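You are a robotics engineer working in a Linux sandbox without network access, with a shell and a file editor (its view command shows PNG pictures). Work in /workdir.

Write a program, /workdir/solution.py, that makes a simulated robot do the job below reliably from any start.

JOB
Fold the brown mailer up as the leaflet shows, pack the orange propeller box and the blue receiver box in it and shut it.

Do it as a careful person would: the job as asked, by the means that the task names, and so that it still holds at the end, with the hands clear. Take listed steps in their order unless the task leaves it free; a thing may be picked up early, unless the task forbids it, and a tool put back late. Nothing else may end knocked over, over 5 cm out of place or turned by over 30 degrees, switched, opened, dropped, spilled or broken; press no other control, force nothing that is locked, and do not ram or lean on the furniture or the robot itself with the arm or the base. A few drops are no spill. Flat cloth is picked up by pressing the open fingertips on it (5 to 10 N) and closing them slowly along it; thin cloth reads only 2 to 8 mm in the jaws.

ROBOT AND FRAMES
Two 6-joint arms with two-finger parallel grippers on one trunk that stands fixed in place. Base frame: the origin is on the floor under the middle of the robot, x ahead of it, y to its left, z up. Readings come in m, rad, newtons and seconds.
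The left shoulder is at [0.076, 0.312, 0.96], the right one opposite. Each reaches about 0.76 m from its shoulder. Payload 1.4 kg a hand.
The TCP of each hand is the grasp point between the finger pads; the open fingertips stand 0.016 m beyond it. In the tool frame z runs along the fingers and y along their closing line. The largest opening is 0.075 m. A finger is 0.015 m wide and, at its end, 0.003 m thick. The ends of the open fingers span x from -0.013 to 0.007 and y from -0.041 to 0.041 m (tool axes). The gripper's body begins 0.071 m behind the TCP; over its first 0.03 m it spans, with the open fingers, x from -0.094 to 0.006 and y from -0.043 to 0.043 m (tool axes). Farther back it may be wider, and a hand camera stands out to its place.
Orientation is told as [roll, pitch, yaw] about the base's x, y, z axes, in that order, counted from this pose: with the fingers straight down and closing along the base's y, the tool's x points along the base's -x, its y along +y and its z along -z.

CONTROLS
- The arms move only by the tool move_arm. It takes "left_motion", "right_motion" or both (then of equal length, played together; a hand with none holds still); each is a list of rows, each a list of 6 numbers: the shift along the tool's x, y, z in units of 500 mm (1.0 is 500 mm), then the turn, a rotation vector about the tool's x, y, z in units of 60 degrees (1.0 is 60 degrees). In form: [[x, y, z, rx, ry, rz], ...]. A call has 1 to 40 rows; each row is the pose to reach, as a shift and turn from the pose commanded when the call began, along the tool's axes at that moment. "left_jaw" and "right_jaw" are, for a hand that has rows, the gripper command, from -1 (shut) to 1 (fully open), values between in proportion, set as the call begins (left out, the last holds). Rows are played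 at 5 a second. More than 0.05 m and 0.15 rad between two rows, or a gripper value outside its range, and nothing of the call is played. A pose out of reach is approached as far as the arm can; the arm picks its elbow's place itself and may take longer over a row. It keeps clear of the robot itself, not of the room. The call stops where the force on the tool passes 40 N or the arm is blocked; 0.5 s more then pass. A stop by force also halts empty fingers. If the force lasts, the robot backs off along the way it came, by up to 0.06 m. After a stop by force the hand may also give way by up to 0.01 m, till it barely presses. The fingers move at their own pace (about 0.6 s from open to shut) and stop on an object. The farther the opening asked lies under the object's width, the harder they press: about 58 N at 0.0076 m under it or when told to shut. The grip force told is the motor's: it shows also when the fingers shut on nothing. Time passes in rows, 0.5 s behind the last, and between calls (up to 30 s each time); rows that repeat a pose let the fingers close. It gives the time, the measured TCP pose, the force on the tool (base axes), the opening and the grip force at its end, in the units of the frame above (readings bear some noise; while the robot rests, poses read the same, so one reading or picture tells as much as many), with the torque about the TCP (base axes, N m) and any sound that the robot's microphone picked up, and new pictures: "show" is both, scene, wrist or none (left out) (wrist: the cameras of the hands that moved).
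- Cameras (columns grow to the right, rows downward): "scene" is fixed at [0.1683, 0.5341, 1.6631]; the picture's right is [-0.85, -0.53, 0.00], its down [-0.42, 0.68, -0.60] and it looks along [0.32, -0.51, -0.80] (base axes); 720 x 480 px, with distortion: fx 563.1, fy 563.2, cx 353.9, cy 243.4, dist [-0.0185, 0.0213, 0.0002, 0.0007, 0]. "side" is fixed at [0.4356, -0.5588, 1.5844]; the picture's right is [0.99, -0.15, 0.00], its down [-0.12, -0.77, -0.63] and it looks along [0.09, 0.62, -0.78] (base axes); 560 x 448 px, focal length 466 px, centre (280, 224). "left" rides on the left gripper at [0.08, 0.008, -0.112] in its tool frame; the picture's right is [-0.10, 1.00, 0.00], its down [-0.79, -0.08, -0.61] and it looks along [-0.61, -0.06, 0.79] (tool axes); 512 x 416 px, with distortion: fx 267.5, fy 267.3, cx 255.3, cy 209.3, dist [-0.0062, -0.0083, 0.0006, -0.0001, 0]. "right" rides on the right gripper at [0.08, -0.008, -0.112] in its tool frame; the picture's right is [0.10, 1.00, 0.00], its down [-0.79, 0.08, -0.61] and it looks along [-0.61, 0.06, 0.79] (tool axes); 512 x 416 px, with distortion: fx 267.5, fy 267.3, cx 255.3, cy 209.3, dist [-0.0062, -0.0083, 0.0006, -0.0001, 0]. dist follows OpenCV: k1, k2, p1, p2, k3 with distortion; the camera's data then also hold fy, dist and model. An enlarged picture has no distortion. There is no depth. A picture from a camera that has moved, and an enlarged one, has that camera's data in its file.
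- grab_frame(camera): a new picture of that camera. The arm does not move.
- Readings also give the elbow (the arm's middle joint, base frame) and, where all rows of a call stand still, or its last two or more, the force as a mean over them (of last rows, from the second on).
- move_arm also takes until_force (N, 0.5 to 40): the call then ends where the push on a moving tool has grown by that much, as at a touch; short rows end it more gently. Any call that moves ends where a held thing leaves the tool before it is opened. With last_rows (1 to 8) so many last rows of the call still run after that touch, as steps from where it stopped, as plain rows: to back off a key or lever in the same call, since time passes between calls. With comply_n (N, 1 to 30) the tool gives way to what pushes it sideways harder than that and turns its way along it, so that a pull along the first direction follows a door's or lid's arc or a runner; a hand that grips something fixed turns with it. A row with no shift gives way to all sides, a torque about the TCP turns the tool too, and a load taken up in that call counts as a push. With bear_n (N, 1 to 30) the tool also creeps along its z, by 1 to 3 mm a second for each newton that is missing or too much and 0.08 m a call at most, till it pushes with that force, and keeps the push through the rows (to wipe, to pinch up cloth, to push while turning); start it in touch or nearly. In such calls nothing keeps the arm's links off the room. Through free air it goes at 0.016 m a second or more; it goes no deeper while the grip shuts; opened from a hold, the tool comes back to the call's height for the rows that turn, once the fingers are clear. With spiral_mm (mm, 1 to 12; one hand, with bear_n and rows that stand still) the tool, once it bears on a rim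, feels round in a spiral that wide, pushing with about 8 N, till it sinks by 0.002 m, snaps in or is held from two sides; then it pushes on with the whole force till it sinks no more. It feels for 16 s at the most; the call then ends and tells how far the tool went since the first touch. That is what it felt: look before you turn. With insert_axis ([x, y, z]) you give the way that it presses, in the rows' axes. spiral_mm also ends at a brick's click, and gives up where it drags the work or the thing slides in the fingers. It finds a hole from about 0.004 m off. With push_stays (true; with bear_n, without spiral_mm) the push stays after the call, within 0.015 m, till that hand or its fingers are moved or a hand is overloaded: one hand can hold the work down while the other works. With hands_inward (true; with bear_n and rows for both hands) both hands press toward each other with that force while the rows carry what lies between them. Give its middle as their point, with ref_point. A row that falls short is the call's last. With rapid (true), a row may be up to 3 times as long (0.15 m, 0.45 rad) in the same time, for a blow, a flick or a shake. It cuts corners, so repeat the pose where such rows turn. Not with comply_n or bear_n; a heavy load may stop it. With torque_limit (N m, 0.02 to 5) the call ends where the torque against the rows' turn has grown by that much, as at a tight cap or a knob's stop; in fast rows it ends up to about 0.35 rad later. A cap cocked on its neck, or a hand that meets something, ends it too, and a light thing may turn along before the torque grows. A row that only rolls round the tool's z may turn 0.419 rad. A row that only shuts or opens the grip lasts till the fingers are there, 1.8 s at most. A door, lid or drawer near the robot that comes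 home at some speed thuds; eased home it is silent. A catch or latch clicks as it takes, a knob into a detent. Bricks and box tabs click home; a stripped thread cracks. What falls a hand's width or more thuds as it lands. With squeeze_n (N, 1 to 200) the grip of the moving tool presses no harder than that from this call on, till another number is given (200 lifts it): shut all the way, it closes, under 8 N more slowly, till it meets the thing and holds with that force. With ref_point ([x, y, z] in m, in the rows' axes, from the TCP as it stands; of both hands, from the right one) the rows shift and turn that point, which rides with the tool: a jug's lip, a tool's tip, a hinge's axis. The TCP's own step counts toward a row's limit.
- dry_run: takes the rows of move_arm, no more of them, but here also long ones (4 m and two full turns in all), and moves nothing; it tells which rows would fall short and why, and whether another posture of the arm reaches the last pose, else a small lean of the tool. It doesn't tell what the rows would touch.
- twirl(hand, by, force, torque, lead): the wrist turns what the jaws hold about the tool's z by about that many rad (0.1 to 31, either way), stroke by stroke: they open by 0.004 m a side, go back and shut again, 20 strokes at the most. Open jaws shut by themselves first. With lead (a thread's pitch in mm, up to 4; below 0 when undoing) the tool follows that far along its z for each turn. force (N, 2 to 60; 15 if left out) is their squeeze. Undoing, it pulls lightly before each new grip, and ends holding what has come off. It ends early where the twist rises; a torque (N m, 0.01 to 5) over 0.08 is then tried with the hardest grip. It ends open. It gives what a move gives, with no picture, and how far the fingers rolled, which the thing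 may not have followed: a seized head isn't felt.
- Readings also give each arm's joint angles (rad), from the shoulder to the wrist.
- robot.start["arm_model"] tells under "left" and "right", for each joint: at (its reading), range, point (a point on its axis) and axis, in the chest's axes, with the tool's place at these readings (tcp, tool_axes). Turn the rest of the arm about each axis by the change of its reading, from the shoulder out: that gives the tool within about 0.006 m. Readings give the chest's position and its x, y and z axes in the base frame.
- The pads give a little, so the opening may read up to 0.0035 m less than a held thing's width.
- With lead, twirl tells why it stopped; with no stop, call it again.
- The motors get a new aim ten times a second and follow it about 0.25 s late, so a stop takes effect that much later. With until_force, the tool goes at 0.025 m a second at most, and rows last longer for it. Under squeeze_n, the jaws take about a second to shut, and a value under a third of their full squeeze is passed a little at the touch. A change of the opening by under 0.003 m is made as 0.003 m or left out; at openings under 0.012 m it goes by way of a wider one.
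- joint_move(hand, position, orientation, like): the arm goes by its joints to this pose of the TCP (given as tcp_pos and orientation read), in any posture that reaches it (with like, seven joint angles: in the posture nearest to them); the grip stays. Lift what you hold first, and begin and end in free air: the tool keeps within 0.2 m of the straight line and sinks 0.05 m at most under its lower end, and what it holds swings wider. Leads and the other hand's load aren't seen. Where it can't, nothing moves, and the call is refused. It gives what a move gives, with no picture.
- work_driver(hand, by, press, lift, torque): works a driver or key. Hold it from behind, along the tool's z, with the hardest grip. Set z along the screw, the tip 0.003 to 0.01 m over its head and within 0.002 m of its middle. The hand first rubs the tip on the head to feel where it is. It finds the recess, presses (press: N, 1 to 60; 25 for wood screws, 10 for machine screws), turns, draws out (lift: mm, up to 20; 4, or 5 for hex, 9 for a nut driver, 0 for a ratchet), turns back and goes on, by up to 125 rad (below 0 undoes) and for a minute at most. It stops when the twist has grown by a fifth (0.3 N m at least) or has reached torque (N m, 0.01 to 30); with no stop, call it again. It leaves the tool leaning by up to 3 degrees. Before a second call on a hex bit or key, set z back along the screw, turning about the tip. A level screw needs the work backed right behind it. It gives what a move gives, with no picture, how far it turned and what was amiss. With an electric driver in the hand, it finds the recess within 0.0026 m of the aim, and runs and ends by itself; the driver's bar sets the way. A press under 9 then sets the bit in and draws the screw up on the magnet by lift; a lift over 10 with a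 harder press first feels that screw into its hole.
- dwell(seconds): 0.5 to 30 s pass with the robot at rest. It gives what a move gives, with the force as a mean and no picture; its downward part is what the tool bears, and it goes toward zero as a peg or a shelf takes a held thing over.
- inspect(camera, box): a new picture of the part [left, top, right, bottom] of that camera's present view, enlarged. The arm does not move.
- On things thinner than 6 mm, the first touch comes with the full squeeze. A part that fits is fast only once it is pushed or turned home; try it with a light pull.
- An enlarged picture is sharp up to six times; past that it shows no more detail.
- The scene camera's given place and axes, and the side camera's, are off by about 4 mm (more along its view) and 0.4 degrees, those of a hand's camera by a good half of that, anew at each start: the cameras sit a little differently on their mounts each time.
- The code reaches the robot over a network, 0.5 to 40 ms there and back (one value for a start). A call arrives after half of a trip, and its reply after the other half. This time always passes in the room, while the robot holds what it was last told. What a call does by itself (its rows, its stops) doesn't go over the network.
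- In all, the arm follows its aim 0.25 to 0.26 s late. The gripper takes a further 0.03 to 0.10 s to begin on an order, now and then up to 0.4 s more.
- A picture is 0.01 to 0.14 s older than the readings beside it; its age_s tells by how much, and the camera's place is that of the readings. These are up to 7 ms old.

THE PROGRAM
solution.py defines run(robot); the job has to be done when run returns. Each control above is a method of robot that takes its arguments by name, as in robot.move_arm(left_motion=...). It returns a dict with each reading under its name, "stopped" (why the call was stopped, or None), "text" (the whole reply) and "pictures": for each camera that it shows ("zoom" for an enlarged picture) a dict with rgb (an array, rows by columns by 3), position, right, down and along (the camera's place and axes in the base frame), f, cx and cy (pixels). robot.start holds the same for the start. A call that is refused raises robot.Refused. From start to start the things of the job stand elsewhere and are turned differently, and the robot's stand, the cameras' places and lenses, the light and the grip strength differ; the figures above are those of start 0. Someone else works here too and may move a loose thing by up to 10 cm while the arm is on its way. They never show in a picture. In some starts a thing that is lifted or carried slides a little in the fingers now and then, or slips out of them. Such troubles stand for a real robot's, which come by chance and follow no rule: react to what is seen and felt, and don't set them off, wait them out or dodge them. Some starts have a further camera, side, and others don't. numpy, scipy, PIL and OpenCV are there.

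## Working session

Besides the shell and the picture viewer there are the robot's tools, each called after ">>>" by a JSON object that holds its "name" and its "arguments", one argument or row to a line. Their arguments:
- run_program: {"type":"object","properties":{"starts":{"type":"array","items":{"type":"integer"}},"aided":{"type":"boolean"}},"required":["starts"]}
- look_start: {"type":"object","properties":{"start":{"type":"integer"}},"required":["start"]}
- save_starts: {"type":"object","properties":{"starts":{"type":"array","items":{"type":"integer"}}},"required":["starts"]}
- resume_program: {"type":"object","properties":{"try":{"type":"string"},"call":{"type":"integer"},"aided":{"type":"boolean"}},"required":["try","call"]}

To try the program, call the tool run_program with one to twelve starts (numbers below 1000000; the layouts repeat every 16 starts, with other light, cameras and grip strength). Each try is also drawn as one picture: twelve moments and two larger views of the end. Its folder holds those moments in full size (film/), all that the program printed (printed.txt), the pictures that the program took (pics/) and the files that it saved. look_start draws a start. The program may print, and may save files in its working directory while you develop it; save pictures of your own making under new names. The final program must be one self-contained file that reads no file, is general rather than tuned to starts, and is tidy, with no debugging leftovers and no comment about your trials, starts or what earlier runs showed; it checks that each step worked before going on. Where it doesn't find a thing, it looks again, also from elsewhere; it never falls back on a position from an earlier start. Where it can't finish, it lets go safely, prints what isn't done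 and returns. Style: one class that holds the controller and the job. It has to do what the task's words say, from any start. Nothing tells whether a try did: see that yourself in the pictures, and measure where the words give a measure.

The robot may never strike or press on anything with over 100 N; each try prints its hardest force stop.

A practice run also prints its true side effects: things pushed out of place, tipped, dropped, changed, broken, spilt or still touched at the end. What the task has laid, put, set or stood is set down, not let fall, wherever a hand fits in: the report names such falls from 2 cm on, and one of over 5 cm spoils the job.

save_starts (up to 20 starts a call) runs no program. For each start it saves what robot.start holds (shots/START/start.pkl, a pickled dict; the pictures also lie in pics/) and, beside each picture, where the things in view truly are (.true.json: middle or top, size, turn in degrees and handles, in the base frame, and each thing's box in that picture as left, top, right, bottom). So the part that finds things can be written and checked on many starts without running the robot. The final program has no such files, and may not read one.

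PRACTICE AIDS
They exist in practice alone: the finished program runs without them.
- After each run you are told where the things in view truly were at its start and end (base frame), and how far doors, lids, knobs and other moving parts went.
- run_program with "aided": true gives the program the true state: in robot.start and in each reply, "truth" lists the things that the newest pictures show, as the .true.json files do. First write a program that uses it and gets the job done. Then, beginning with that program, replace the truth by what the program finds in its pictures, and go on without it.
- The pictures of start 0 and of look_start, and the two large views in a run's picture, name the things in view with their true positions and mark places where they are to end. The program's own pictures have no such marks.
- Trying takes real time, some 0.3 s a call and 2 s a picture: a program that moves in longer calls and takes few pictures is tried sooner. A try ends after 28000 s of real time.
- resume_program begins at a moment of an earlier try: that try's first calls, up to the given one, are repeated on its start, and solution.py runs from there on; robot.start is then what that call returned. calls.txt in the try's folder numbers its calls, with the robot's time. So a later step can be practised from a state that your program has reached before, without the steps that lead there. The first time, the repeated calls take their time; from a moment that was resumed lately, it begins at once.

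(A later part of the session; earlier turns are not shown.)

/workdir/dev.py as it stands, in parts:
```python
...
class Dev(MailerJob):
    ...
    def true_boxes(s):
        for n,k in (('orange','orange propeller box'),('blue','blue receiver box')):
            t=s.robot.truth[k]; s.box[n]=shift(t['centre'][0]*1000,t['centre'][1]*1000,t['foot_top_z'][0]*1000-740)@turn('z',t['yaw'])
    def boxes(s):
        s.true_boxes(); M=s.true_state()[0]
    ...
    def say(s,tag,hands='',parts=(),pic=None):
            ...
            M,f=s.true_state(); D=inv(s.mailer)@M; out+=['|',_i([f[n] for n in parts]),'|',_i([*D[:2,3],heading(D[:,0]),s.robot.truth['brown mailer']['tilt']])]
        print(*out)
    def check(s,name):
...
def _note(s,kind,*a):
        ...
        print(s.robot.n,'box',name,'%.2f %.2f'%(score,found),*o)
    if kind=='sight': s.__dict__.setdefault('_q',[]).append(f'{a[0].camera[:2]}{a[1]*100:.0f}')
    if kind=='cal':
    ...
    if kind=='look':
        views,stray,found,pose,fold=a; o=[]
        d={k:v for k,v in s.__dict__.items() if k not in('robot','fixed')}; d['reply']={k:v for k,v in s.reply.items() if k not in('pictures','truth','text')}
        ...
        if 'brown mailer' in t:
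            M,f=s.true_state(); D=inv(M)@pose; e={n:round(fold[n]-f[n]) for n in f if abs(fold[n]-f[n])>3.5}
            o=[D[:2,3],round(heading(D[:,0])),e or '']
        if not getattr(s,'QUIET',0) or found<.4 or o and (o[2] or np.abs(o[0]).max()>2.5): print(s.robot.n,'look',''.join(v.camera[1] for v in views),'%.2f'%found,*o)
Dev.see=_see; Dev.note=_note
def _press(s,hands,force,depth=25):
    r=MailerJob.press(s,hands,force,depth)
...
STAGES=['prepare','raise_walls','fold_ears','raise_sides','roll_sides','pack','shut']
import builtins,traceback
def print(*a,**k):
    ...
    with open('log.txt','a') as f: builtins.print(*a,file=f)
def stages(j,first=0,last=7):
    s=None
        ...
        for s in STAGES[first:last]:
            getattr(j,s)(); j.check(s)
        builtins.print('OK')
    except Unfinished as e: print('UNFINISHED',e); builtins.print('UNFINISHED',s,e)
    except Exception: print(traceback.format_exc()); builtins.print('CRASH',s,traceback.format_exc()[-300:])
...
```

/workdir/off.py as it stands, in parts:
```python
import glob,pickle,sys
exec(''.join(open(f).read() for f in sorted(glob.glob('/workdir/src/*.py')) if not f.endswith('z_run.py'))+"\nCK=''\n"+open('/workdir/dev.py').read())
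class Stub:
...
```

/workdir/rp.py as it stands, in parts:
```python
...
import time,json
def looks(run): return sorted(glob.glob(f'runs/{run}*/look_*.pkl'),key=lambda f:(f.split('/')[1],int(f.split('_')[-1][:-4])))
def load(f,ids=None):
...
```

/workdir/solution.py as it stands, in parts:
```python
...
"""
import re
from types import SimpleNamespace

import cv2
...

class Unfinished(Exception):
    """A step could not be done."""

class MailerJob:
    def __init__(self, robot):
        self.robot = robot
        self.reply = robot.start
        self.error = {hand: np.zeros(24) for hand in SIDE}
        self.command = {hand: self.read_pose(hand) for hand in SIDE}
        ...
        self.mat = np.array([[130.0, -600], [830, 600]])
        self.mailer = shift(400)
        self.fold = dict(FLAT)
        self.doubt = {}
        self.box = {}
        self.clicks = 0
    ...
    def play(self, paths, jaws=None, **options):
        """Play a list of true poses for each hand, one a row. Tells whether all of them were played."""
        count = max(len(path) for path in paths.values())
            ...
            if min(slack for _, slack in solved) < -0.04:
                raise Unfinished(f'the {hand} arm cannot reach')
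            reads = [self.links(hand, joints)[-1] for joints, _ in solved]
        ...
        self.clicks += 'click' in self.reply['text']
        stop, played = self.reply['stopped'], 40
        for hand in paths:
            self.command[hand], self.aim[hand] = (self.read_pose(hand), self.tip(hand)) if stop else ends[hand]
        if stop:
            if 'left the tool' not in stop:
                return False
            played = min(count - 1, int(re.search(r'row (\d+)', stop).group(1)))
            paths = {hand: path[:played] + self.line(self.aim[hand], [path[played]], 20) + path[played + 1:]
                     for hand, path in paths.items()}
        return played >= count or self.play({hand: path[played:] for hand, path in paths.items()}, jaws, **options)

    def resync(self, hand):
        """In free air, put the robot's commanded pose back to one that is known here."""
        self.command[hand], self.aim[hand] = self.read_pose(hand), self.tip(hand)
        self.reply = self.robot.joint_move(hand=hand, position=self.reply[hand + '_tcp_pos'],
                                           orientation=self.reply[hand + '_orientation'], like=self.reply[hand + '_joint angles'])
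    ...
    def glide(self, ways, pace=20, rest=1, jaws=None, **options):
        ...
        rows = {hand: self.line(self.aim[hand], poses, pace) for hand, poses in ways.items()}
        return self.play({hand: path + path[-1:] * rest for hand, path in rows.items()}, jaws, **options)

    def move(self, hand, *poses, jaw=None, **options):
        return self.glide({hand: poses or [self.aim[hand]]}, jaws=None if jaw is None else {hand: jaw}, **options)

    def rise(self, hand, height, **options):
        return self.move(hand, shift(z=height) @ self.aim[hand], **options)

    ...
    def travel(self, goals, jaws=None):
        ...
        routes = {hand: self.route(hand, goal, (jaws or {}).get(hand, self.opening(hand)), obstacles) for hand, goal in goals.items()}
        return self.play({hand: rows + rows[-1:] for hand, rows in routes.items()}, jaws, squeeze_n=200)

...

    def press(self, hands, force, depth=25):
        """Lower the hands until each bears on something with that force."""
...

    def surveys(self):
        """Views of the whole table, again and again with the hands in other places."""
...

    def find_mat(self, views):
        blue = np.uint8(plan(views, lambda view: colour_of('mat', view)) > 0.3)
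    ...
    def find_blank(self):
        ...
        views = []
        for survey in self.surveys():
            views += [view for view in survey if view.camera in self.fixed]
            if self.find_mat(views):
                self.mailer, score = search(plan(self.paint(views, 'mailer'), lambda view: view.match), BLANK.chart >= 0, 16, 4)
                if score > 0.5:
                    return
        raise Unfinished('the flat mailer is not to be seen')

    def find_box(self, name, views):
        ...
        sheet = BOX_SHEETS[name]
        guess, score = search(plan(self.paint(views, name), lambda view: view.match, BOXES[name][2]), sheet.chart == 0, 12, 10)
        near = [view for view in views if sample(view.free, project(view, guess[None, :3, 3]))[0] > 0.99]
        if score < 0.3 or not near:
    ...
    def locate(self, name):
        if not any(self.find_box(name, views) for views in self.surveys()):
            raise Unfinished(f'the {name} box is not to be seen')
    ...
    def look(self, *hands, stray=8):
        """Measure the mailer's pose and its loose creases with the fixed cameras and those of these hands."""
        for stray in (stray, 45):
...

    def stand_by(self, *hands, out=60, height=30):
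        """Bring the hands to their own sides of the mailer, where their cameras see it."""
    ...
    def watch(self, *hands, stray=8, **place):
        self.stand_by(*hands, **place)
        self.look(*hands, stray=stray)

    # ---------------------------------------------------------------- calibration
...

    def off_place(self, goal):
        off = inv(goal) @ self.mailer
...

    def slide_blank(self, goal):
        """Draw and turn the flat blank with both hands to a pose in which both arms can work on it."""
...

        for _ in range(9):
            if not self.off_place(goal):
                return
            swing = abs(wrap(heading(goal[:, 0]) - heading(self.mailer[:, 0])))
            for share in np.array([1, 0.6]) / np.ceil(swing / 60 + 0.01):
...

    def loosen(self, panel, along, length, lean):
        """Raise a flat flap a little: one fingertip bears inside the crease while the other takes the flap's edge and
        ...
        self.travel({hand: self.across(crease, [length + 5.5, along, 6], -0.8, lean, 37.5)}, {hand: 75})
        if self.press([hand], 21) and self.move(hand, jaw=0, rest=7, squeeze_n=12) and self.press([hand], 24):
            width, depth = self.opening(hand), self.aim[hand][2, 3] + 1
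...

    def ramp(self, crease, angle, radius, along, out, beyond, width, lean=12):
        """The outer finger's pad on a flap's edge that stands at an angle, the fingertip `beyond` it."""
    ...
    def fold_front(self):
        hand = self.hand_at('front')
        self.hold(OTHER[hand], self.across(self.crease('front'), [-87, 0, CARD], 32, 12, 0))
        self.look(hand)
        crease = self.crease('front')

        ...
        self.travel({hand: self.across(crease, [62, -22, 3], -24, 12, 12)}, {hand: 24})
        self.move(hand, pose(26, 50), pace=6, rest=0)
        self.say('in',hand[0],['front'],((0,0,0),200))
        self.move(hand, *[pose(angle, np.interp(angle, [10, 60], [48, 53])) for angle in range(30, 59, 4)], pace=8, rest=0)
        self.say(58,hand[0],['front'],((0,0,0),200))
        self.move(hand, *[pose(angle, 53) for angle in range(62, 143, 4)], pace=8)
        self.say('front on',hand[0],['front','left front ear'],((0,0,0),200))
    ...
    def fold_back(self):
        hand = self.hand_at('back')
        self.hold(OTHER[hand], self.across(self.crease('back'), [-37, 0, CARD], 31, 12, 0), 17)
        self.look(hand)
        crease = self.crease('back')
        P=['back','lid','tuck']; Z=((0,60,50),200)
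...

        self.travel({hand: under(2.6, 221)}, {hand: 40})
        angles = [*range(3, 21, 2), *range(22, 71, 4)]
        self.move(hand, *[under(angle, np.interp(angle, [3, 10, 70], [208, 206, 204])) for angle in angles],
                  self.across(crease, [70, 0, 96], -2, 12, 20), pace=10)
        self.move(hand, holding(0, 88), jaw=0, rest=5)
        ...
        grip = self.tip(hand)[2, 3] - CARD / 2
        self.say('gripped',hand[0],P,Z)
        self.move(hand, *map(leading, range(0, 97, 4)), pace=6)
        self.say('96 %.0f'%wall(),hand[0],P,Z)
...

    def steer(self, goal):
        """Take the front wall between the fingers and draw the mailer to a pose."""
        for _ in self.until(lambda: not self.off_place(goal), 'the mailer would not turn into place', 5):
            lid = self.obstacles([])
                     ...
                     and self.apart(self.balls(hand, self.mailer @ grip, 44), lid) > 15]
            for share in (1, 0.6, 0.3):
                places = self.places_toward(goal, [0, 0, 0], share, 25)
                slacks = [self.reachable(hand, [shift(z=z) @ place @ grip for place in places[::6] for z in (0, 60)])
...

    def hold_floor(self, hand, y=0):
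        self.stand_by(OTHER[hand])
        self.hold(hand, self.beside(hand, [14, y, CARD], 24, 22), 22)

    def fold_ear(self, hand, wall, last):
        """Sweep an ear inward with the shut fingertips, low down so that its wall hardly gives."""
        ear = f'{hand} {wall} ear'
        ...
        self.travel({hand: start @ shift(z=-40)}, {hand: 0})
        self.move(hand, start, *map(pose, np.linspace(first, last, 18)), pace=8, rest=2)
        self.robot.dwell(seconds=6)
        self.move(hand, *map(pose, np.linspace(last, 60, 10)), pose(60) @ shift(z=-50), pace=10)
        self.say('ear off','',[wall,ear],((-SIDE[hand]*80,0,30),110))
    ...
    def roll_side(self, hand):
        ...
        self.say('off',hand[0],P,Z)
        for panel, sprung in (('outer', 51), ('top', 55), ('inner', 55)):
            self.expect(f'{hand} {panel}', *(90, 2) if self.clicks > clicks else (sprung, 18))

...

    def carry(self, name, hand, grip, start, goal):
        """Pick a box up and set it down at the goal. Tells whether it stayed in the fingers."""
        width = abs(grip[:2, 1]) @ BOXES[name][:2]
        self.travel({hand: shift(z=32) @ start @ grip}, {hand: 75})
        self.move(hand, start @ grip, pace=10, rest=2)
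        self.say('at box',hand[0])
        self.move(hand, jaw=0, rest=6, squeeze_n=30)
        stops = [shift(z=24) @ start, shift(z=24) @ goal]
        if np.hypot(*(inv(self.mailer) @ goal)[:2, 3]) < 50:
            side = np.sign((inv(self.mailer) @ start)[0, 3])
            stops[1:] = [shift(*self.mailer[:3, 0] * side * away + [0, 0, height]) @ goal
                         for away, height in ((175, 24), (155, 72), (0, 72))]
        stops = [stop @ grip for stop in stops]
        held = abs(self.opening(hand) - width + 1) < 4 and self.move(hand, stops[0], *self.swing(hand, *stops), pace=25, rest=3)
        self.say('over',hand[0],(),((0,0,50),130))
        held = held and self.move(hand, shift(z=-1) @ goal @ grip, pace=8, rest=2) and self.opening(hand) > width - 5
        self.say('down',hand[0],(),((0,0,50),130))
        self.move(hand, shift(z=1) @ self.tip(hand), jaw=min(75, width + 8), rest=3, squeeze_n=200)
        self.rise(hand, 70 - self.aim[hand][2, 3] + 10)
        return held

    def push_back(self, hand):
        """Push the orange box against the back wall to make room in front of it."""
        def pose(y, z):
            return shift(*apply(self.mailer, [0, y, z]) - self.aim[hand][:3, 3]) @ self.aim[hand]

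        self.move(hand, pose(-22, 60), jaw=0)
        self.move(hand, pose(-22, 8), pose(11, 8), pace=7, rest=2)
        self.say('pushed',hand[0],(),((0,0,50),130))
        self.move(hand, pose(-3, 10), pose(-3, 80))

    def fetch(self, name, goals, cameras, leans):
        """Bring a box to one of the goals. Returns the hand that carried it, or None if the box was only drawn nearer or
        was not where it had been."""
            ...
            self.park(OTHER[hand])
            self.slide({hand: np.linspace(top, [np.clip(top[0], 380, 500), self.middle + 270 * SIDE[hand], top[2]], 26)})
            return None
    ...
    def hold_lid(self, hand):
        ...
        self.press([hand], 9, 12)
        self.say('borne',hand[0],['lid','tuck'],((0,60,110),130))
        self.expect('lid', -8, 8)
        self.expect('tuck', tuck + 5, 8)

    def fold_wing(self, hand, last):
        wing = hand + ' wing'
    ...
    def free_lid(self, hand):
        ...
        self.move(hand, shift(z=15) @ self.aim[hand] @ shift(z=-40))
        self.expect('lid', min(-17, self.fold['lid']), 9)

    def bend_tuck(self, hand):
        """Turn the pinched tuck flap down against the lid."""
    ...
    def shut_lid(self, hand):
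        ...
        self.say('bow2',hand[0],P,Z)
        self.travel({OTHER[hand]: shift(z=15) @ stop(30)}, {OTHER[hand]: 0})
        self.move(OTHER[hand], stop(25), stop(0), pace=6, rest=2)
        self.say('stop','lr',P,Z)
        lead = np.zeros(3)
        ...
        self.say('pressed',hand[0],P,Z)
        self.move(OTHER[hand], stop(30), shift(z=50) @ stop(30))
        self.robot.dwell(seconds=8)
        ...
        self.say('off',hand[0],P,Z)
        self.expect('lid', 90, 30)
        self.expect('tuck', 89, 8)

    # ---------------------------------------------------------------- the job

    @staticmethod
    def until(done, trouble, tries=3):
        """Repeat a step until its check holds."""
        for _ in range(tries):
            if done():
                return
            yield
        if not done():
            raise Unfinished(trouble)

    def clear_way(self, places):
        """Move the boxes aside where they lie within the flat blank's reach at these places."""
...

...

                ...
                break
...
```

```bash
cd /workdir && python - <<'E'
from ed import *
def between(f,a,b,new):
    s=open(f).read(); i=s.index(a); j=s.index(b,i) if b else len(s); open(f,'w').write(s[:i]+new+s[j:])
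for f in (B,C,V,F,G,H,Y):
    s=open(f).read(); open(f,'w').write(s.replace('raise Unfinished(','raise RuntimeError('))
between(B,"class Unfinished(Exception)",None,"")
# ---- motion
sub(C,"class MailerJob:\n","""class MailerJob:
    \"\"\"Controller and job. A step that is cut short raises InterruptedError: its stage is then taken up again from what
    is seen. RuntimeError ends the job.\"\"\"

""")
sub(C,"""        self.mailer = shift(400)
        self.fold = dict(FLAT)
        self.doubt = {}
""","""        self.mailer = self.seen_at = self.crosswise = self.bench = shift(400)
        self.fold, self.otherwise, self.doubt = dict(FLAT), dict(FLAT), {}
""")
sub(C,'''one a row. Tells whether all of them were played."""''','''one a row."""''')
sub(C,"raise RuntimeError(f'the {hand} arm cannot reach')","raise InterruptedError(f'the {hand} arm cannot reach')")
between(C,"        stop, played = self.reply['stopped'], 40","    def resync",'''        stop, played = self.reply['stopped'], 40
        if stop:
            paths = {hand: paths.get(hand, [self.aim[hand]] * count) for hand in SIDE}
        for hand in paths:
            self.command[hand], self.aim[hand] = (self.read_pose(hand), self.tip(hand)) if stop else ends[hand]
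        if stop:
            if 'left the tool' not in stop:
                raise InterruptedError('a hand has met something')
            played = min(count - 1, int(re.search(r'row (\\d+)', stop).group(1)))
            paths = {hand: path[:played] + self.line(self.aim[hand], [path[played]], 20) + path[played + 1:]
                     for hand, path in paths.items()}
        if played < count:
            self.play({hand: path[played:] for hand, path in paths.items()}, jaws, **options)

''')
s=open(C).read()
for a in ("return self.play({hand: path + path[-1:] * rest","return self.glide({hand: poses or","return self.move(hand, shift(z=height)","return self.play({hand: rows + rows[-1:]"):
    assert a in s; s=s.replace(a,a[7:])
open(C,'w').write(s)
between(C,"    def press(self, hands",None,'''    def press(self, hand, force, depth=28):
        """Lower a hand until it bears on something with that force."""
        def bearing():
            return self.tip(hand)[2, 3] - self.aim[hand][2, 3] > 2.2

        lowest = self.aim[hand][2, 3] - depth
        while self.aim[hand][2, 3] > lowest and not (bearing() and self.push(hand) > force - 1.5):
            self.rise(hand, -np.clip((force - self.push(hand)) / 3, 1, 3), rest=0)
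        if not bearing():
            raise InterruptedError('a hand has found nothing to bear on')

    def let_go(self):
        """Open the fingers a little and draw the hands back from whatever they touch."""
        for hand in SIDE:
            self.move(hand, self.tip(hand), jaw=min(75, self.opening(hand) + 10), rest=3, squeeze_n=200)
            ways = [shift(z=up) @ self.aim[hand] @ shift(z=-back) for up, back in ((10, 80), (10, 50), (0, 30), (0, 0))]
            self.move(hand, max(ways, key=lambda way: min(0, self.reachable(hand, [way]))))
''')
# ---- vision
sub(V,'''        """Measure the mailer's pose and its loose creases with the fixed cameras and those of these hands. Tells whether
        it was found."""''','''        """Measure the mailer's pose and its loose creases with the fixed cameras and those of these hands."""''')
between(V,"        if fit.found > 0.3:\n","    def stand_by",'''        if fit.found < 0.3:
            raise InterruptedError('the mailer is not to be seen')
        self.mailer = self.seen_at = fit.pose
        self.fold, self.otherwise, self.doubt = fit.fold, dict(fit.fold), dict.fromkeys(self.doubt, 4.0)
        return views

''')
sub(V,"        self.look(*hands, stray=stray)\n","        return self.look(*hands, stray=stray)\n")
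between(V,"    def surveys(self):","    def find_mat",'''    def vantages(self):
        """Bring the hands to one place after another from which the table can be seen."""
        for x, y, camera in ((300, 330, 150), (390, 190, 170), (330, 400, 180), (420, 260, 120)):
            self.travel({hand: hand_pose([x, y * side, 165], camera * side, 14) for hand, side in SIDE.items()}, dict.fromkeys(SIDE, 75))
            yield

''')
sub(V,"""        for survey in self.surveys():
            views += [view for view in survey if view.camera in self.fixed]
""","""        for _ in self.vantages():
            views += [self.see(camera) for camera in self.fixed]
""")
sub(V,"""                if score > 0.5:
                    return
""","""                if score > 0.5:
                    self.seen_at = self.mailer
                    return
""")
sub(V,"any(self.find_box(name, views) for views in self.surveys())","any(self.find_box(name, [self.see(camera) for camera in self.skew]) for _ in self.vantages())")
sub(V,"""        guess, score = search(plan(self.paint(views, name), lambda view: view.match, BOXES[name][2]), sheet.chart == 0, 12, 10)
""","""        image = plan(self.paint(views, name), lambda view: view.match, BOXES[name][2])
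        image[((PLAN < self.mat[0] - 100) | (PLAN > self.mat[1] + 100)).any(-1)] = -1
        guess, score = search(image, sheet.chart == 0, 12, 10)
""")
# ---- steps
s=open(F).read(); s=s.replace("self.press([hand], ","self.press(hand, "); open(F,'w').write(s)
s=open(H).read(); s=s.replace("self.press([hand], ","self.press(hand, "); open(H,'w').write(s)
between(F,"    def loosen(self","    def ramp(self",'''    def loosen(self, panel, along, length, lean, swing):
        """Raise a flat flap a little: one fingertip bears inside the crease while the other takes the flap's edge and
        swings it up."""
        hand, crease = self.hand_at(panel), self.crease(panel)
        self.travel({hand: self.across(crease, [length + 5.5, along, 6], -0.8, lean, 37.5)}, {hand: 75})
        with suppress(InterruptedError):
            self.press(hand, 20)
            self.move(hand, jaw=0, rest=7, squeeze_n=12)
            self.press(hand, 24)
            width, depth = self.opening(hand), self.aim[hand][2, 3] + 1
            inner = (inv(crease) @ self.tip(hand))[0, 3] - width / 2
            for out in range(3, swing + 1, 3):
                if self.opening(hand) > length:
                    self.move(hand, self.across(crease, [inner, along, depth], out, lean, -width / 2), pace=6, rest=0)
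                    depth -= np.clip((27 - self.push(hand)) / 4, -1, 2)
            self.robot.dwell(seconds=4)
        self.say('loosened',hand[0],[panel],((0,0,0),200))
        self.move(hand, shift(z=2) @ self.tip(hand), jaw=75, rest=4, squeeze_n=200)
        self.rise(hand, 40, rest=0)
        self.expect(panel, 10, 6)

    def hold(self, hand, pose, force):
        """Bear on the floor with shut fingers. That may draw the mailer along, so the other hand's camera looks again."""
        self.travel({hand: shift(z=7) @ pose}, {hand: 0})
        self.press(hand, force)
        self.look(OTHER[hand])

''')
sub(A,"import re\n","import re\nfrom contextlib import suppress\n")
sub(F,"[-87, 0, CARD], 32, 12, 0))\n        self.look(hand)\n","[-87, 0, CARD], 32, 12, 0), 14)\n")
sub(F,"[-37, 0, CARD], 31, 12, 0), 17)\n        self.look(hand)\n","[-37, 0, CARD], 31, 12, 0), 17)\n")
between(F,"    def hold_floor(self","    def fold_ear",'''    def hold_floor(self, hand, y=0):
        if self.tip(hand)[2, 3] > 15:
            self.stand_by(OTHER[hand], out=110)
            self.hold(hand, self.beside(hand, [14, y, CARD], 24, 22), 22)

''')
between(F,"    def off_place(self","    def slide_blank",'''    def placed(self, goal, slack=1.0):
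        off = inv(goal) @ self.mailer
        return np.hypot(*off[:2, 3]) < 15 * slack and abs(heading(off[:, 0])) < 6 * slack

''')
sub(F,"""        for _ in range(9):
            if not self.off_place(goal):
                return
""","""        for _ in self.until(lambda: self.placed(goal), 'the blank would not slide into place', 9):
""")
sub(F,"        raise RuntimeError('the blank would not slide into place')\n","")
sub(F,"    def steer(self, goal):","    def steer(self, goal, slack=1.0):")
sub(F,"""        for _ in self.until(lambda: not self.off_place(goal), 'the mailer would not turn into place', 5):""","""        if self.placed(goal, slack):
            return
        for _ in self.until(lambda: self.placed(goal), 'the mailer would not turn into place', 6):""")
sub(F,"""            for share in (1, 0.6, 0.3):
                places = self.places_toward(goal, [0, 0, 0], share, 25)""","""            if not grips:
                return
            for share in (1, 0.6, 0.3):
                places = self.places_toward(goal, [0, 0, 0], share, 25)""")
sub(F,"""        self.travel({hand: under(2.6, 221)}, {hand: 40})
        angles = [*range(3, 21, 2), *range(22, 71, 4)]
        self.move(hand, *[under(angle, np.interp(angle, [3, 10, 70], [208, 206, 204])) for angle in angles],
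""","""        edge = apply(inv(BLANK.creases['back'][0]) @ panel_frames(self.fold)['tuck'], [0, 260.5, -CARD])[::2]
        first, radius = max(2.8, heading(edge)), np.hypot(*edge)
        start = shift(*crease[:3, 0] * 13) @ under(first, radius)
        self.travel({hand: start @ shift(z=-first / 2)}, {hand: 40})
        self.move(hand, start, *[under(angle, radius - np.interp(angle, [3, 10, 70], [0, 2, 4])) for angle in np.arange(first, 71, 2.5)],
""")
sub(F,"""        for panel, sprung in (('outer', 51), ('top', 55), ('inner', 55)):
            self.expect(f'{hand} {panel}', *(90, 2) if self.clicks > clicks else (sprung, 18))""","""        for panel, sprung in (('outer', 51), ('top', 55), ('inner', 55)):
            self.expect(f'{hand} {panel}', 90, 4 if self.clicks > clicks else 16, sprung)""")
sub(F,"        self.say('in',hand[0],['front'],((0,0,0),200))\n","")
sub(F,"""        self.move(hand, pose(26, 50), pace=6, rest=0)
        self.move(hand, *[pose(angle, np.interp(angle, [10, 60], [48, 53])) for angle in range(30, 59, 4)], pace=8, rest=0)
        self.say(58,hand[0],['front'],((0,0,0),200))
        self.move(hand, *[pose(angle, 53) for angle in range(62, 143, 4)], pace=8)
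""","""        self.move(hand, pose(26, 50), pace=6, rest=0)
        self.move(hand, *[pose(angle, np.interp(angle, [26, 60], [50, 53])) for angle in range(30, 143, 4)], pace=8)
""")
sub(F,"        self.say('gripped',hand[0],P,Z)\n","")
# ---- pack
between(G,"    def carry(self","    def push_back",'''    def carry(self, name, hand, grip, start, goal):
        """Pick a box up and set it down at the goal, or back where it was if it does not go down there. Tells whether it
        has arrived."""
        def held():
            return abs(self.opening(hand) - width + 1) < 4

        width, arrived = abs(grip[:2, 1]) @ BOXES[name][:2], False
        stops = [shift(z=24) @ start, shift(z=24) @ goal]
        if np.hypot(*(inv(self.mailer) @ goal)[:2, 3]) < 50:
            side = np.sign((inv(self.mailer) @ start)[0, 3])
            stops[1:] = [shift(*self.mailer[:3, 0] * side * away + [0, 0, height]) @ goal
                         for away, height in ((175, 24), (155, 72), (0, 72))]
        way = [stops[0] @ grip, *self.swing(hand, *[stop @ grip for stop in stops])]
        self.travel({hand: shift(z=32) @ start @ grip}, {hand: 75})
        self.move(hand, start @ grip, pace=10, rest=2)
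        self.move(hand, jaw=0, rest=6, squeeze_n=30)
        self.say('gripped '+name,hand[0],(),(apply(inv(self.mailer),start[:3,3]),130))
        if held():
            with suppress(InterruptedError):
                self.move(hand, *way, pace=25, rest=3)
                self.say('over '+name,hand[0],(),((0,0,50),130))
                if held():
                    self.move(hand, shift(z=-1) @ goal @ grip, pace=8, rest=2)
                    arrived = self.tip(hand)[2, 3] < 30
            self.say('down '+name,hand[0],(),((0,0,50),130))
            if held() and not arrived:
                nearest = cdist([self.tip(hand)[:3, 3]], [pose[:3, 3] for pose in way]).argmin()
                self.move(hand, *way[nearest::-1], start @ grip, pace=15, rest=2)
        self.move(hand, shift(z=1) @ self.tip(hand), jaw=min(75, max(width, self.opening(hand)) + 8), rest=3, squeeze_n=200)
        self.rise(hand, 80 - self.aim[hand][2, 3])
        return arrived

''')
sub(G,"self.middle + 270 * SIDE[hand]","self.bench[1, 3] + 270 * SIDE[hand]")
# ---- shut
sub(H,"""        self.say('borne',hand[0],['lid','tuck'],((0,60,110),130))
        self.expect('lid', -8, 8)
        self.expect('tuck', tuck + 5, 8)
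""","""        self.say('borne',hand[0],['lid','tuck'],((0,60,110),130))
        self.expect('lid', -6, 8)
        self.expect('tuck', tilt + 12, 10)
        self.look(OTHER[hand])
""")
sub(H,"""        self.move(hand, start, *map(pose, np.linspace(first, last, 18)), pace=8, rest=2)
        self.say('wing on','lr',P,Z)
""","""        self.move(hand, start, *map(pose, np.linspace(first, last, 18)), pace=8, rest=2)
""")
sub(H,"        self.expect('lid', min(-17, self.fold['lid']), 9)\n","        self.expect('lid', min(-17, self.fold['lid']), 9)\n        self.expect('tuck', self.fold['tuck'], 12)\n")
sub(H,"""        self.travel({OTHER[hand]: shift(z=15) @ stop(30)}, {OTHER[hand]: 0})
        self.move(OTHER[hand], stop(25), stop(0), pace=6, rest=2)
""","""        self.travel({OTHER[hand]: stop(30) @ shift(z=-130)}, {OTHER[hand]: 0})
        self.move(OTHER[hand], stop(30), rest=0)
        self.move(OTHER[hand], stop(0), pace=6, rest=2)
""")
sub(H,"self.move(OTHER[hand], stop(30), shift(z=50) @ stop(30))","self.move(OTHER[hand], stop(30), stop(30) @ shift(z=-130))")
sub(H,"""        self.expect('lid', 90, 30)
        self.expect('tuck', 89, 8)""","""        self.expect('lid', 90, 12, 50)
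        self.expect('tuck', 89, 8, 55)""")
open(Y,'w').write('''
    # ---------------------------------------------------------------- the job

    @staticmethod
    def until(done, trouble, tries=3):
        """Count the tries of a step until its check holds."""
        for attempt in range(tries):
            if done():
                return
            yield attempt
        if not done():
            raise RuntimeError(trouble)

    def prepare(self):
        """Calibrate, and choose the blank's places: crosswise for front and back wall, then with the lid to the far side."""
        for _ in range(3):
            self.find_blank()
            if self.calibrate():
                break
        else:
            raise RuntimeError('the cameras and the arms do not agree')
        middle = np.clip(self.mat[:, 1].mean(), -90, 55)
        lid_side = np.sign(middle + 15 * self.mailer[0, 0])
        place = shift(np.clip(self.mat[0, 0] + 130, 350, 415), lid_side * max(lid_side * middle - 76, -38))
        self.crosswise = place @ turn('z', 90 - 90 * lid_side)
        self.bench = shift(max(405, self.mat[0, 0] + 55), middle) @ turn('z', -90)

    def clear_way(self):
        """Move the boxes aside where they lie within the flat blank's reach."""
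        def out_of_the_way(name):
            self.locate(name)
            return cdist(apply(self.box[name], BOX_SHEETS[name].points[BOX_SHEETS[name].rows[0]]), card).min() > 24

        places = [*self.places_toward(self.crosswise, [0, 48, 0], 0.999, 12), self.bench]
        card = np.vstack([apply(place, points) for place in places for points in (BLANK.points, [[0, 290, 0]])])
        self.locate('blue')
        for name, other in zip(BOXES, reversed(BOXES)):
            for _ in self.until(lambda: out_of_the_way(name), f'the {name} box is in the way', 5):
                y = self.bench[1, 3] + 292 * np.sign(self.box[name][1, 3] - self.bench[1, 3])
                spots = [shift(np.clip(self.mat[0, 0] + x, 370, 540), y) for x in (90, 170, 250, 330)]
                spot = max(spots, key=lambda spot: min(125, np.linalg.norm(spot - self.box[other])))
                self.fetch(name, [spot], (0, 90) if name == 'blue' else (0,), (15, 5, 28, 38))
        self.watch(*SIDE)

    def lift_edge(self, panel, attempt=0):
        """Loosen a flap until a fingertip can get behind its edge; with each attempt that takes more."""
        hand = self.hand_at(panel)
        along, length, lean, swing, out = {'front': (-25, 57.2, 15, 24, 90), 'tuck': (0, 52.8, 15, 24, 190)}.get(
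            panel, (15 * SIDE[hand], 56.1, 20, 30, 130))
        for _ in range(4):
            if self.outline()[list(FLAT).index(panel)][:, 2].max() > 7 + 4 * attempt:
                return
            self.loosen(panel, along, length, lean, swing)
            self.watch(hand, out=out)

    def raise_front(self):
        for attempt in self.until(lambda: self.fold['front'] > 70, 'the front wall is not up', 4):
            if not attempt or not self.placed(self.crosswise, 2.5):
                self.slide_blank(self.crosswise)
            self.lift_edge('front', attempt)
            self.fold_front()
            self.watch(*SIDE)

    def raise_back(self):
        for attempt in self.until(lambda: self.fold['back'] > 68, 'the back wall is not up', 4):
            self.steer(self.crosswise, 2)
            self.watch(self.hand_at('back'), out=190)
            self.lift_edge('tuck', attempt)
            self.fold_back()
            self.watch(*SIDE, out=100, height=50)

    def fold_ears(self):
        self.steer(self.bench)
        for hand in SIDE:
            self.lift_edge(hand + ' inner')
        for hand in SIDE:
            for wall in ('back', 'front'):
                for _ in self.until(lambda: self.fold[f'{hand} {wall} ear'] > 72, f'the {hand} {wall} ear is not in'):
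                    self.hold_floor(OTHER[hand], -20)
                    self.fold_ear(hand, wall, 146)
                    self.watch(hand)

    def raise_sides(self):
        self.steer(self.bench, 3)
        for hand in ('right', 'left'):
            for attempt in self.until(lambda: self.fold[hand + ' top'] > 22 < self.fold[hand + ' outer'], f'the {hand} side wall is not up'):
                self.hold_floor(OTHER[hand])
                self.lift_edge(hand + ' inner', attempt)
                self.raise_side(hand)
                self.watch(hand, out=100)

    def roll_sides(self):
        self.steer(self.bench, 3.5)
        for hand in SIDE:
            for _ in self.until(lambda: self.fold[hand + ' top'] + self.fold[hand + ' inner'] > 165, f'the {hand} wall is not locked', 4):
                self.hold_floor(OTHER[hand])
                for wall in ('front', 'back'):
                    if self.fold[wall] < 83:
                        self.square_wall(hand, wall)
                        self.watch(hand, out=100)
                self.roll_side(hand)
                self.watch(hand, out=100)
        for panel in set(self.doubt) - {'lid', 'tuck', 'left wing', 'right wing'}:
            self.fold[panel] = self.otherwise[panel] = 90.0
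            del self.doubt[panel]

    def packed(self, name):
        """Whether a camera sees a good part of the box's top within the mailer's walls."""
        views = self.paint(self.watch(*SIDE), name)
        inside = apply(self.mailer, np.mgrid[-78:79:2, -48:49:2, 18:19].reshape(3, -1).T)
        self.note('packed', name, [4 * np.sum(sample(view.colour * view.free, project(view, inside)) > 0.5) / BOXES[name][:2].prod() for view in views])
        return max(4 * np.sum(sample(view.colour * view.free, project(view, inside)) > 0.5) for view in views) > 0.25 * BOXES[name][:2].prod()

    def pack(self):
        for name, y, cameras, leans in (('orange', 9, (0, 180), (15, 5, 28, 36)), ('blue', -15, (-90,), (21, 15, 26))):
            for _ in self.until(lambda: self.packed(name), f'the {name} box is not packed', 6):
                self.steer(self.bench, 3)
                self.locate(name)
                hand = self.fetch(name, [self.mailer @ shift(0, y, CARD)], cameras, leans)
                if hand and name == 'orange':
                    self.push_back(hand)

    def shut(self):
        place, high = shift(405, np.clip(self.bench[1, 3], -75, -30)) @ turn('z', -90), {'out': 90, 'height': 60}
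        for _ in self.until(lambda: self.fold['lid'] > 84, 'the lid is not shut', 1):
            self.steer(place)
            for hand in ('right', 'left'):
                for _ in self.until(lambda: self.fold[hand + ' wing'] > 78, f'the {hand} wing is not in'):
                    self.stand_by(hand, **high)
                    self.hold_lid(OTHER[hand])
                    self.fold_wing(hand, 149)
                    self.stand_by(hand, **high)
                    if hand == 'left':
                        self.bend_tuck('right')
                    self.free_lid(OTHER[hand])
                    self.watch(*SIDE, **high)
            self.steer(place, 2)
            self.park('left')
            self.shut_lid('right')
            self.watch(*SIDE)

    def recover(self):
        """Let go and find the mailer anew, whatever has become of it."""
        self.let_go()
        self.doubt = {panel: 20.0 for panel in list(FLAT)[1:] if self.fold[panel] != 90}
        for _ in self.vantages():
            with suppress(InterruptedError):
                self.look(*SIDE, stray=20)
                return self.watch(*SIDE, out=120, height=50)
        raise RuntimeError('the mailer is not to be seen')

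    def work_through(self, stage):
        for attempt in range(4):
            try:
                if attempt:
                    self.recover()
                return stage()
            except InterruptedError as cause:
                self.note('interrupted', cause)
                trouble = cause
        raise RuntimeError(trouble)

    def run(self):
        stages = {self.prepare: 'finding the mailer', self.clear_way: 'making room', self.raise_front: 'the front wall',
                  self.raise_back: 'the back wall', self.fold_ears: 'the ears', self.raise_sides: 'the outer side walls',
                  self.roll_sides: 'the inner side walls', self.pack: 'packing', self.shut: 'shutting the lid'}
        try:
            for stage in list(stages):
                self.work_through(stage)
                del stages[stage]
        except (RuntimeError, self.robot.Refused) as trouble:
            print(f'Stopped, as {trouble}. Not done: {", ".join(stages.values())}.')
            with suppress(InterruptedError, self.robot.Refused):
                self.let_go()
        with suppress(InterruptedError, self.robot.Refused):
            self.park(*SIDE)
''')
open('/workdir/src/z_run.py','w').write('''

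def run(robot):
    MailerJob(robot).run()
''')
# ---- dev
D='/workdir/dev.py'
sub(D,"views,stray,found,pose,fold=a; o=[]","views,stray,fit=a; found,pose,fold=fit.found,fit.pose,fit.fold; o=[]")
sub(D,"for n in f if abs(fold[n]-f[n])>3.5}\n            o=","for n in f if abs(fold[n]-f[n])>(8 if 'ear' in n else 5)}\n            o=")
sub(D,"or found<.4 or o and (o[2] or np.abs(o[0]).max()>2.5)","or found<.4 or stray==45 or o and (o[2] or np.abs(o[0]-s.__dict__.setdefault('_off',o[0])).max()>3)")
sub(D,"    if kind=='sight':","    if kind=='interrupted': print(s.robot.n,'INTERRUPTED',a[0],[f'{f.name}:{f.lineno}' for f in traceback.extract_tb(a[0].__traceback__)][1:6])\n    if kind=='packed': print(s.robot.n,'packed',a[0],_i(np.array(a[1])*100))\n    if kind=='sight':")
between(D,"def _press(","STAGES=","")
between(D,"STAGES=","import builtins","STAGES=['prepare','clear_way','raise_front','raise_back','fold_ears','raise_sides','roll_sides','pack','shut']\n")
sub(D,"def stages(j,first=0,last=7):","def stages(j,first=0,last=9):")
sub(D,"getattr(j,s)(); j.check(s)","j.work_through(getattr(j,s)); j.check(s)")
sub(D,"        builtins.print('OK')\n    except Unfinished as e:","        if last==9: j.park(*SIDE)\n        builtins.print('OK')\n    except RuntimeError as e:")
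sub(D,"        print(*out)","""        for n,k in (('orange','orange propeller box'),('blue','blue receiver box')):
            if str(tag).endswith(n) and k in s.robot.truth: t=s.robot.truth[k]; out+=['box',_i(apply(inv(s.tip('left' if hands=='l' else 'right')),np.array(t['centre'])*1000-[0,0,740])),'tilt',t.get('tilt')]
        print(*out)""")
E
cat > x.py <<'E'
def run(robot):
    j=begin(robot); j.VERB=1; j.QUIET=1; stages(j)
E
cat > mk.py <<'E'
import sys,glob,base64,zlib,pickle,os,re
a=sys.argv[1:]
s=''.join(open(f).read() for f in sorted(glob.glob('src/*.py')) if a and not f.endswith('z_run.py') or not a)
if a:
    ck={}
    for run,name in zip(a[1::2],a[2::2]):
        for d in sorted(glob.glob(f'runs/{run}*')):
            if os.path.exists(f'{d}/ck_{name}.pkl'):
                b=open(f'{d}/ck_{name}.pkl','rb').read(); o=pickle.loads(b)
                t=[float(l.split()[1]) for l in open(f'{d}/calls.txt') if l.split()[0]==str(o['_n'])]
                ck[t[0] if t else o['_reply']['time_s']]=base64.b64encode(zlib.compress(b)).decode(); print('try',os.path.basename(d),'call',o['_n'],t)
    s+='\n'+f'CK={ck!r}\n'+open('dev.py').read()+open(a[0]).read()
else:
    s=re.sub(r'(?m)^ *(self\.say\(|self\.note\(|P=\[).*\n','',s)
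open('solution.py','w').write(s); compile(s,'s','exec')
E
python mk.py && python -m pyflakes solution.py 2>&1 | head; wc -l solution.py; python mk.py x.py
cat > t.py <<'E'
exec(open('rp.py').read())
for f in looks('075_start3')[-14:-8]+looks('075_start4')[-2:]:
    j,views,st=load(f); M=j.true_state()[0]; o=[]
    inside=apply(j.mailer,np.mgrid[-78:79:2,-48:49:2,18:19].reshape(3,-1).T)
    for name in BOXES:
        j.paint(views,name); o.append([round(4*np.sum(sample(v.colour*v.free,project(v,inside))>.5)/BOXES[name][:2].prod(),2) for v in views])
    print(f[5:],*[list(map(float,q)) for q in o])
E
python t.py
```

```text
python3.13: No module named pyflakes
1437 solution.py
075_start3/look_513.pkl [0.0, 0.0, 0.0] [0.0, 0.0, 0.0]
075_start3/look_544.pkl [0.0, 0.0, 0.0] [0.0, 0.0, 0.0]
075_start3/look_549.pkl [0.0, 0.01, 0.14, 0.05] [0.0, 0.0, 0.0, 0.0]
075_start3/look_575.pkl [1.2, 1.14, 0.98, 0.99] [0.0, 0.0, 0.0, 0.0]
075_start3/look_607.pkl [1.09, 1.08, 0.98, 1.05] [0.38, 0.35, 0.8, 0.78]
075_start3/look_629.pkl [1.08, 1.16, 0.96, 1.11] [0.4, 0.35, 0.8, 0.8]
075_start4/look_512.pkl [0.0, 0.0, 0.0, 0.0] [0.0, 0.0, 0.0, 0.0]
075_start4/look_539.pkl [0.93, 1.18, 0.83, 0.84] [0.0, 0.0, 0.0, 0.0]
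```

```bash
cd /workdir && ls && wc -l src/*.py && cat x.py && cat mk.py && cat lg.sh
```

```text
cal.pkl
cal1.py
cal2.py
cal3.py
calc.py
dev.py
ed.py
fit.py
geo.py
lg.sh
lib0.py
lib1.py
mk.py
off.py
old
p.sh
pics
rp.py
runs
sh.py
shots
solution.py
src
start0
t.py
util.py
v
vp.py
vt.py
vt1.py
vt2.py
vt3.py
vt4.py
vt5.py
x.py
x1.py
x2.py
x3.py
x4.py
   86 src/a_head.py
  231 src/b_card.py
  244 src/c_motion.py
  231 src/d_vision.py
  325 src/f_steps.py
   80 src/g_pack.py
   98 src/h_shut.py
  176 src/y_job.py
    4 src/z_run.py
 1475 total
def run(robot):
    j=begin(robot); j.VERB=1; j.QUIET=1; stages(j)
import sys,glob,base64,zlib,pickle,os,re
a=sys.argv[1:]
s=''.join(open(f).read() for f in sorted(glob.glob('src/*.py')) if a and not f.endswith('z_run.py') or not a)
if a:
    ck={}
    for run,name in zip(a[1::2],a[2::2]):
        for d in sorted(glob.glob(f'runs/{run}*')):
            if os.path.exists(f'{d}/ck_{name}.pkl'):
                b=open(f'{d}/ck_{name}.pkl','rb').read(); o=pickle.loads(b)
                t=[float(l.split()[1]) for l in open(f'{d}/calls.txt') if l.split()[0]==str(o['_n'])]
                ck[t[0] if t else o['_reply']['time_s']]=base64.b64encode(zlib.compress(b)).decode(); print('try',os.path.basename(d),'call',o['_n'],t)
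    s+='\n'+f'CK={ck!r}\n'+open('dev.py').read()+open(a[0]).read()
else:
    s=re.sub(r'(?m)^ *(self\.say\(|self\.note\(|P=\[).*\n','',s)
open('solution.py','w').write(s); compile(s,'s','exec')
# lg.sh run_startN [from-ck] [to-ck]
for d in /workdir/runs/$1*; do echo "== $(basename $d)"; if [ -n "$2" ] && grep -q "CK $2" $d/log.txt; then sed -n "/CK $2/,/CK ${3:-zzz}/p" $d/log.txt; else sed -n "1,/CK ${3:-zzz}/p" $d/log.txt; fi | sed "s/left /L/g; s/right /R/g; s/'//g" | cut -c1-150; done
```

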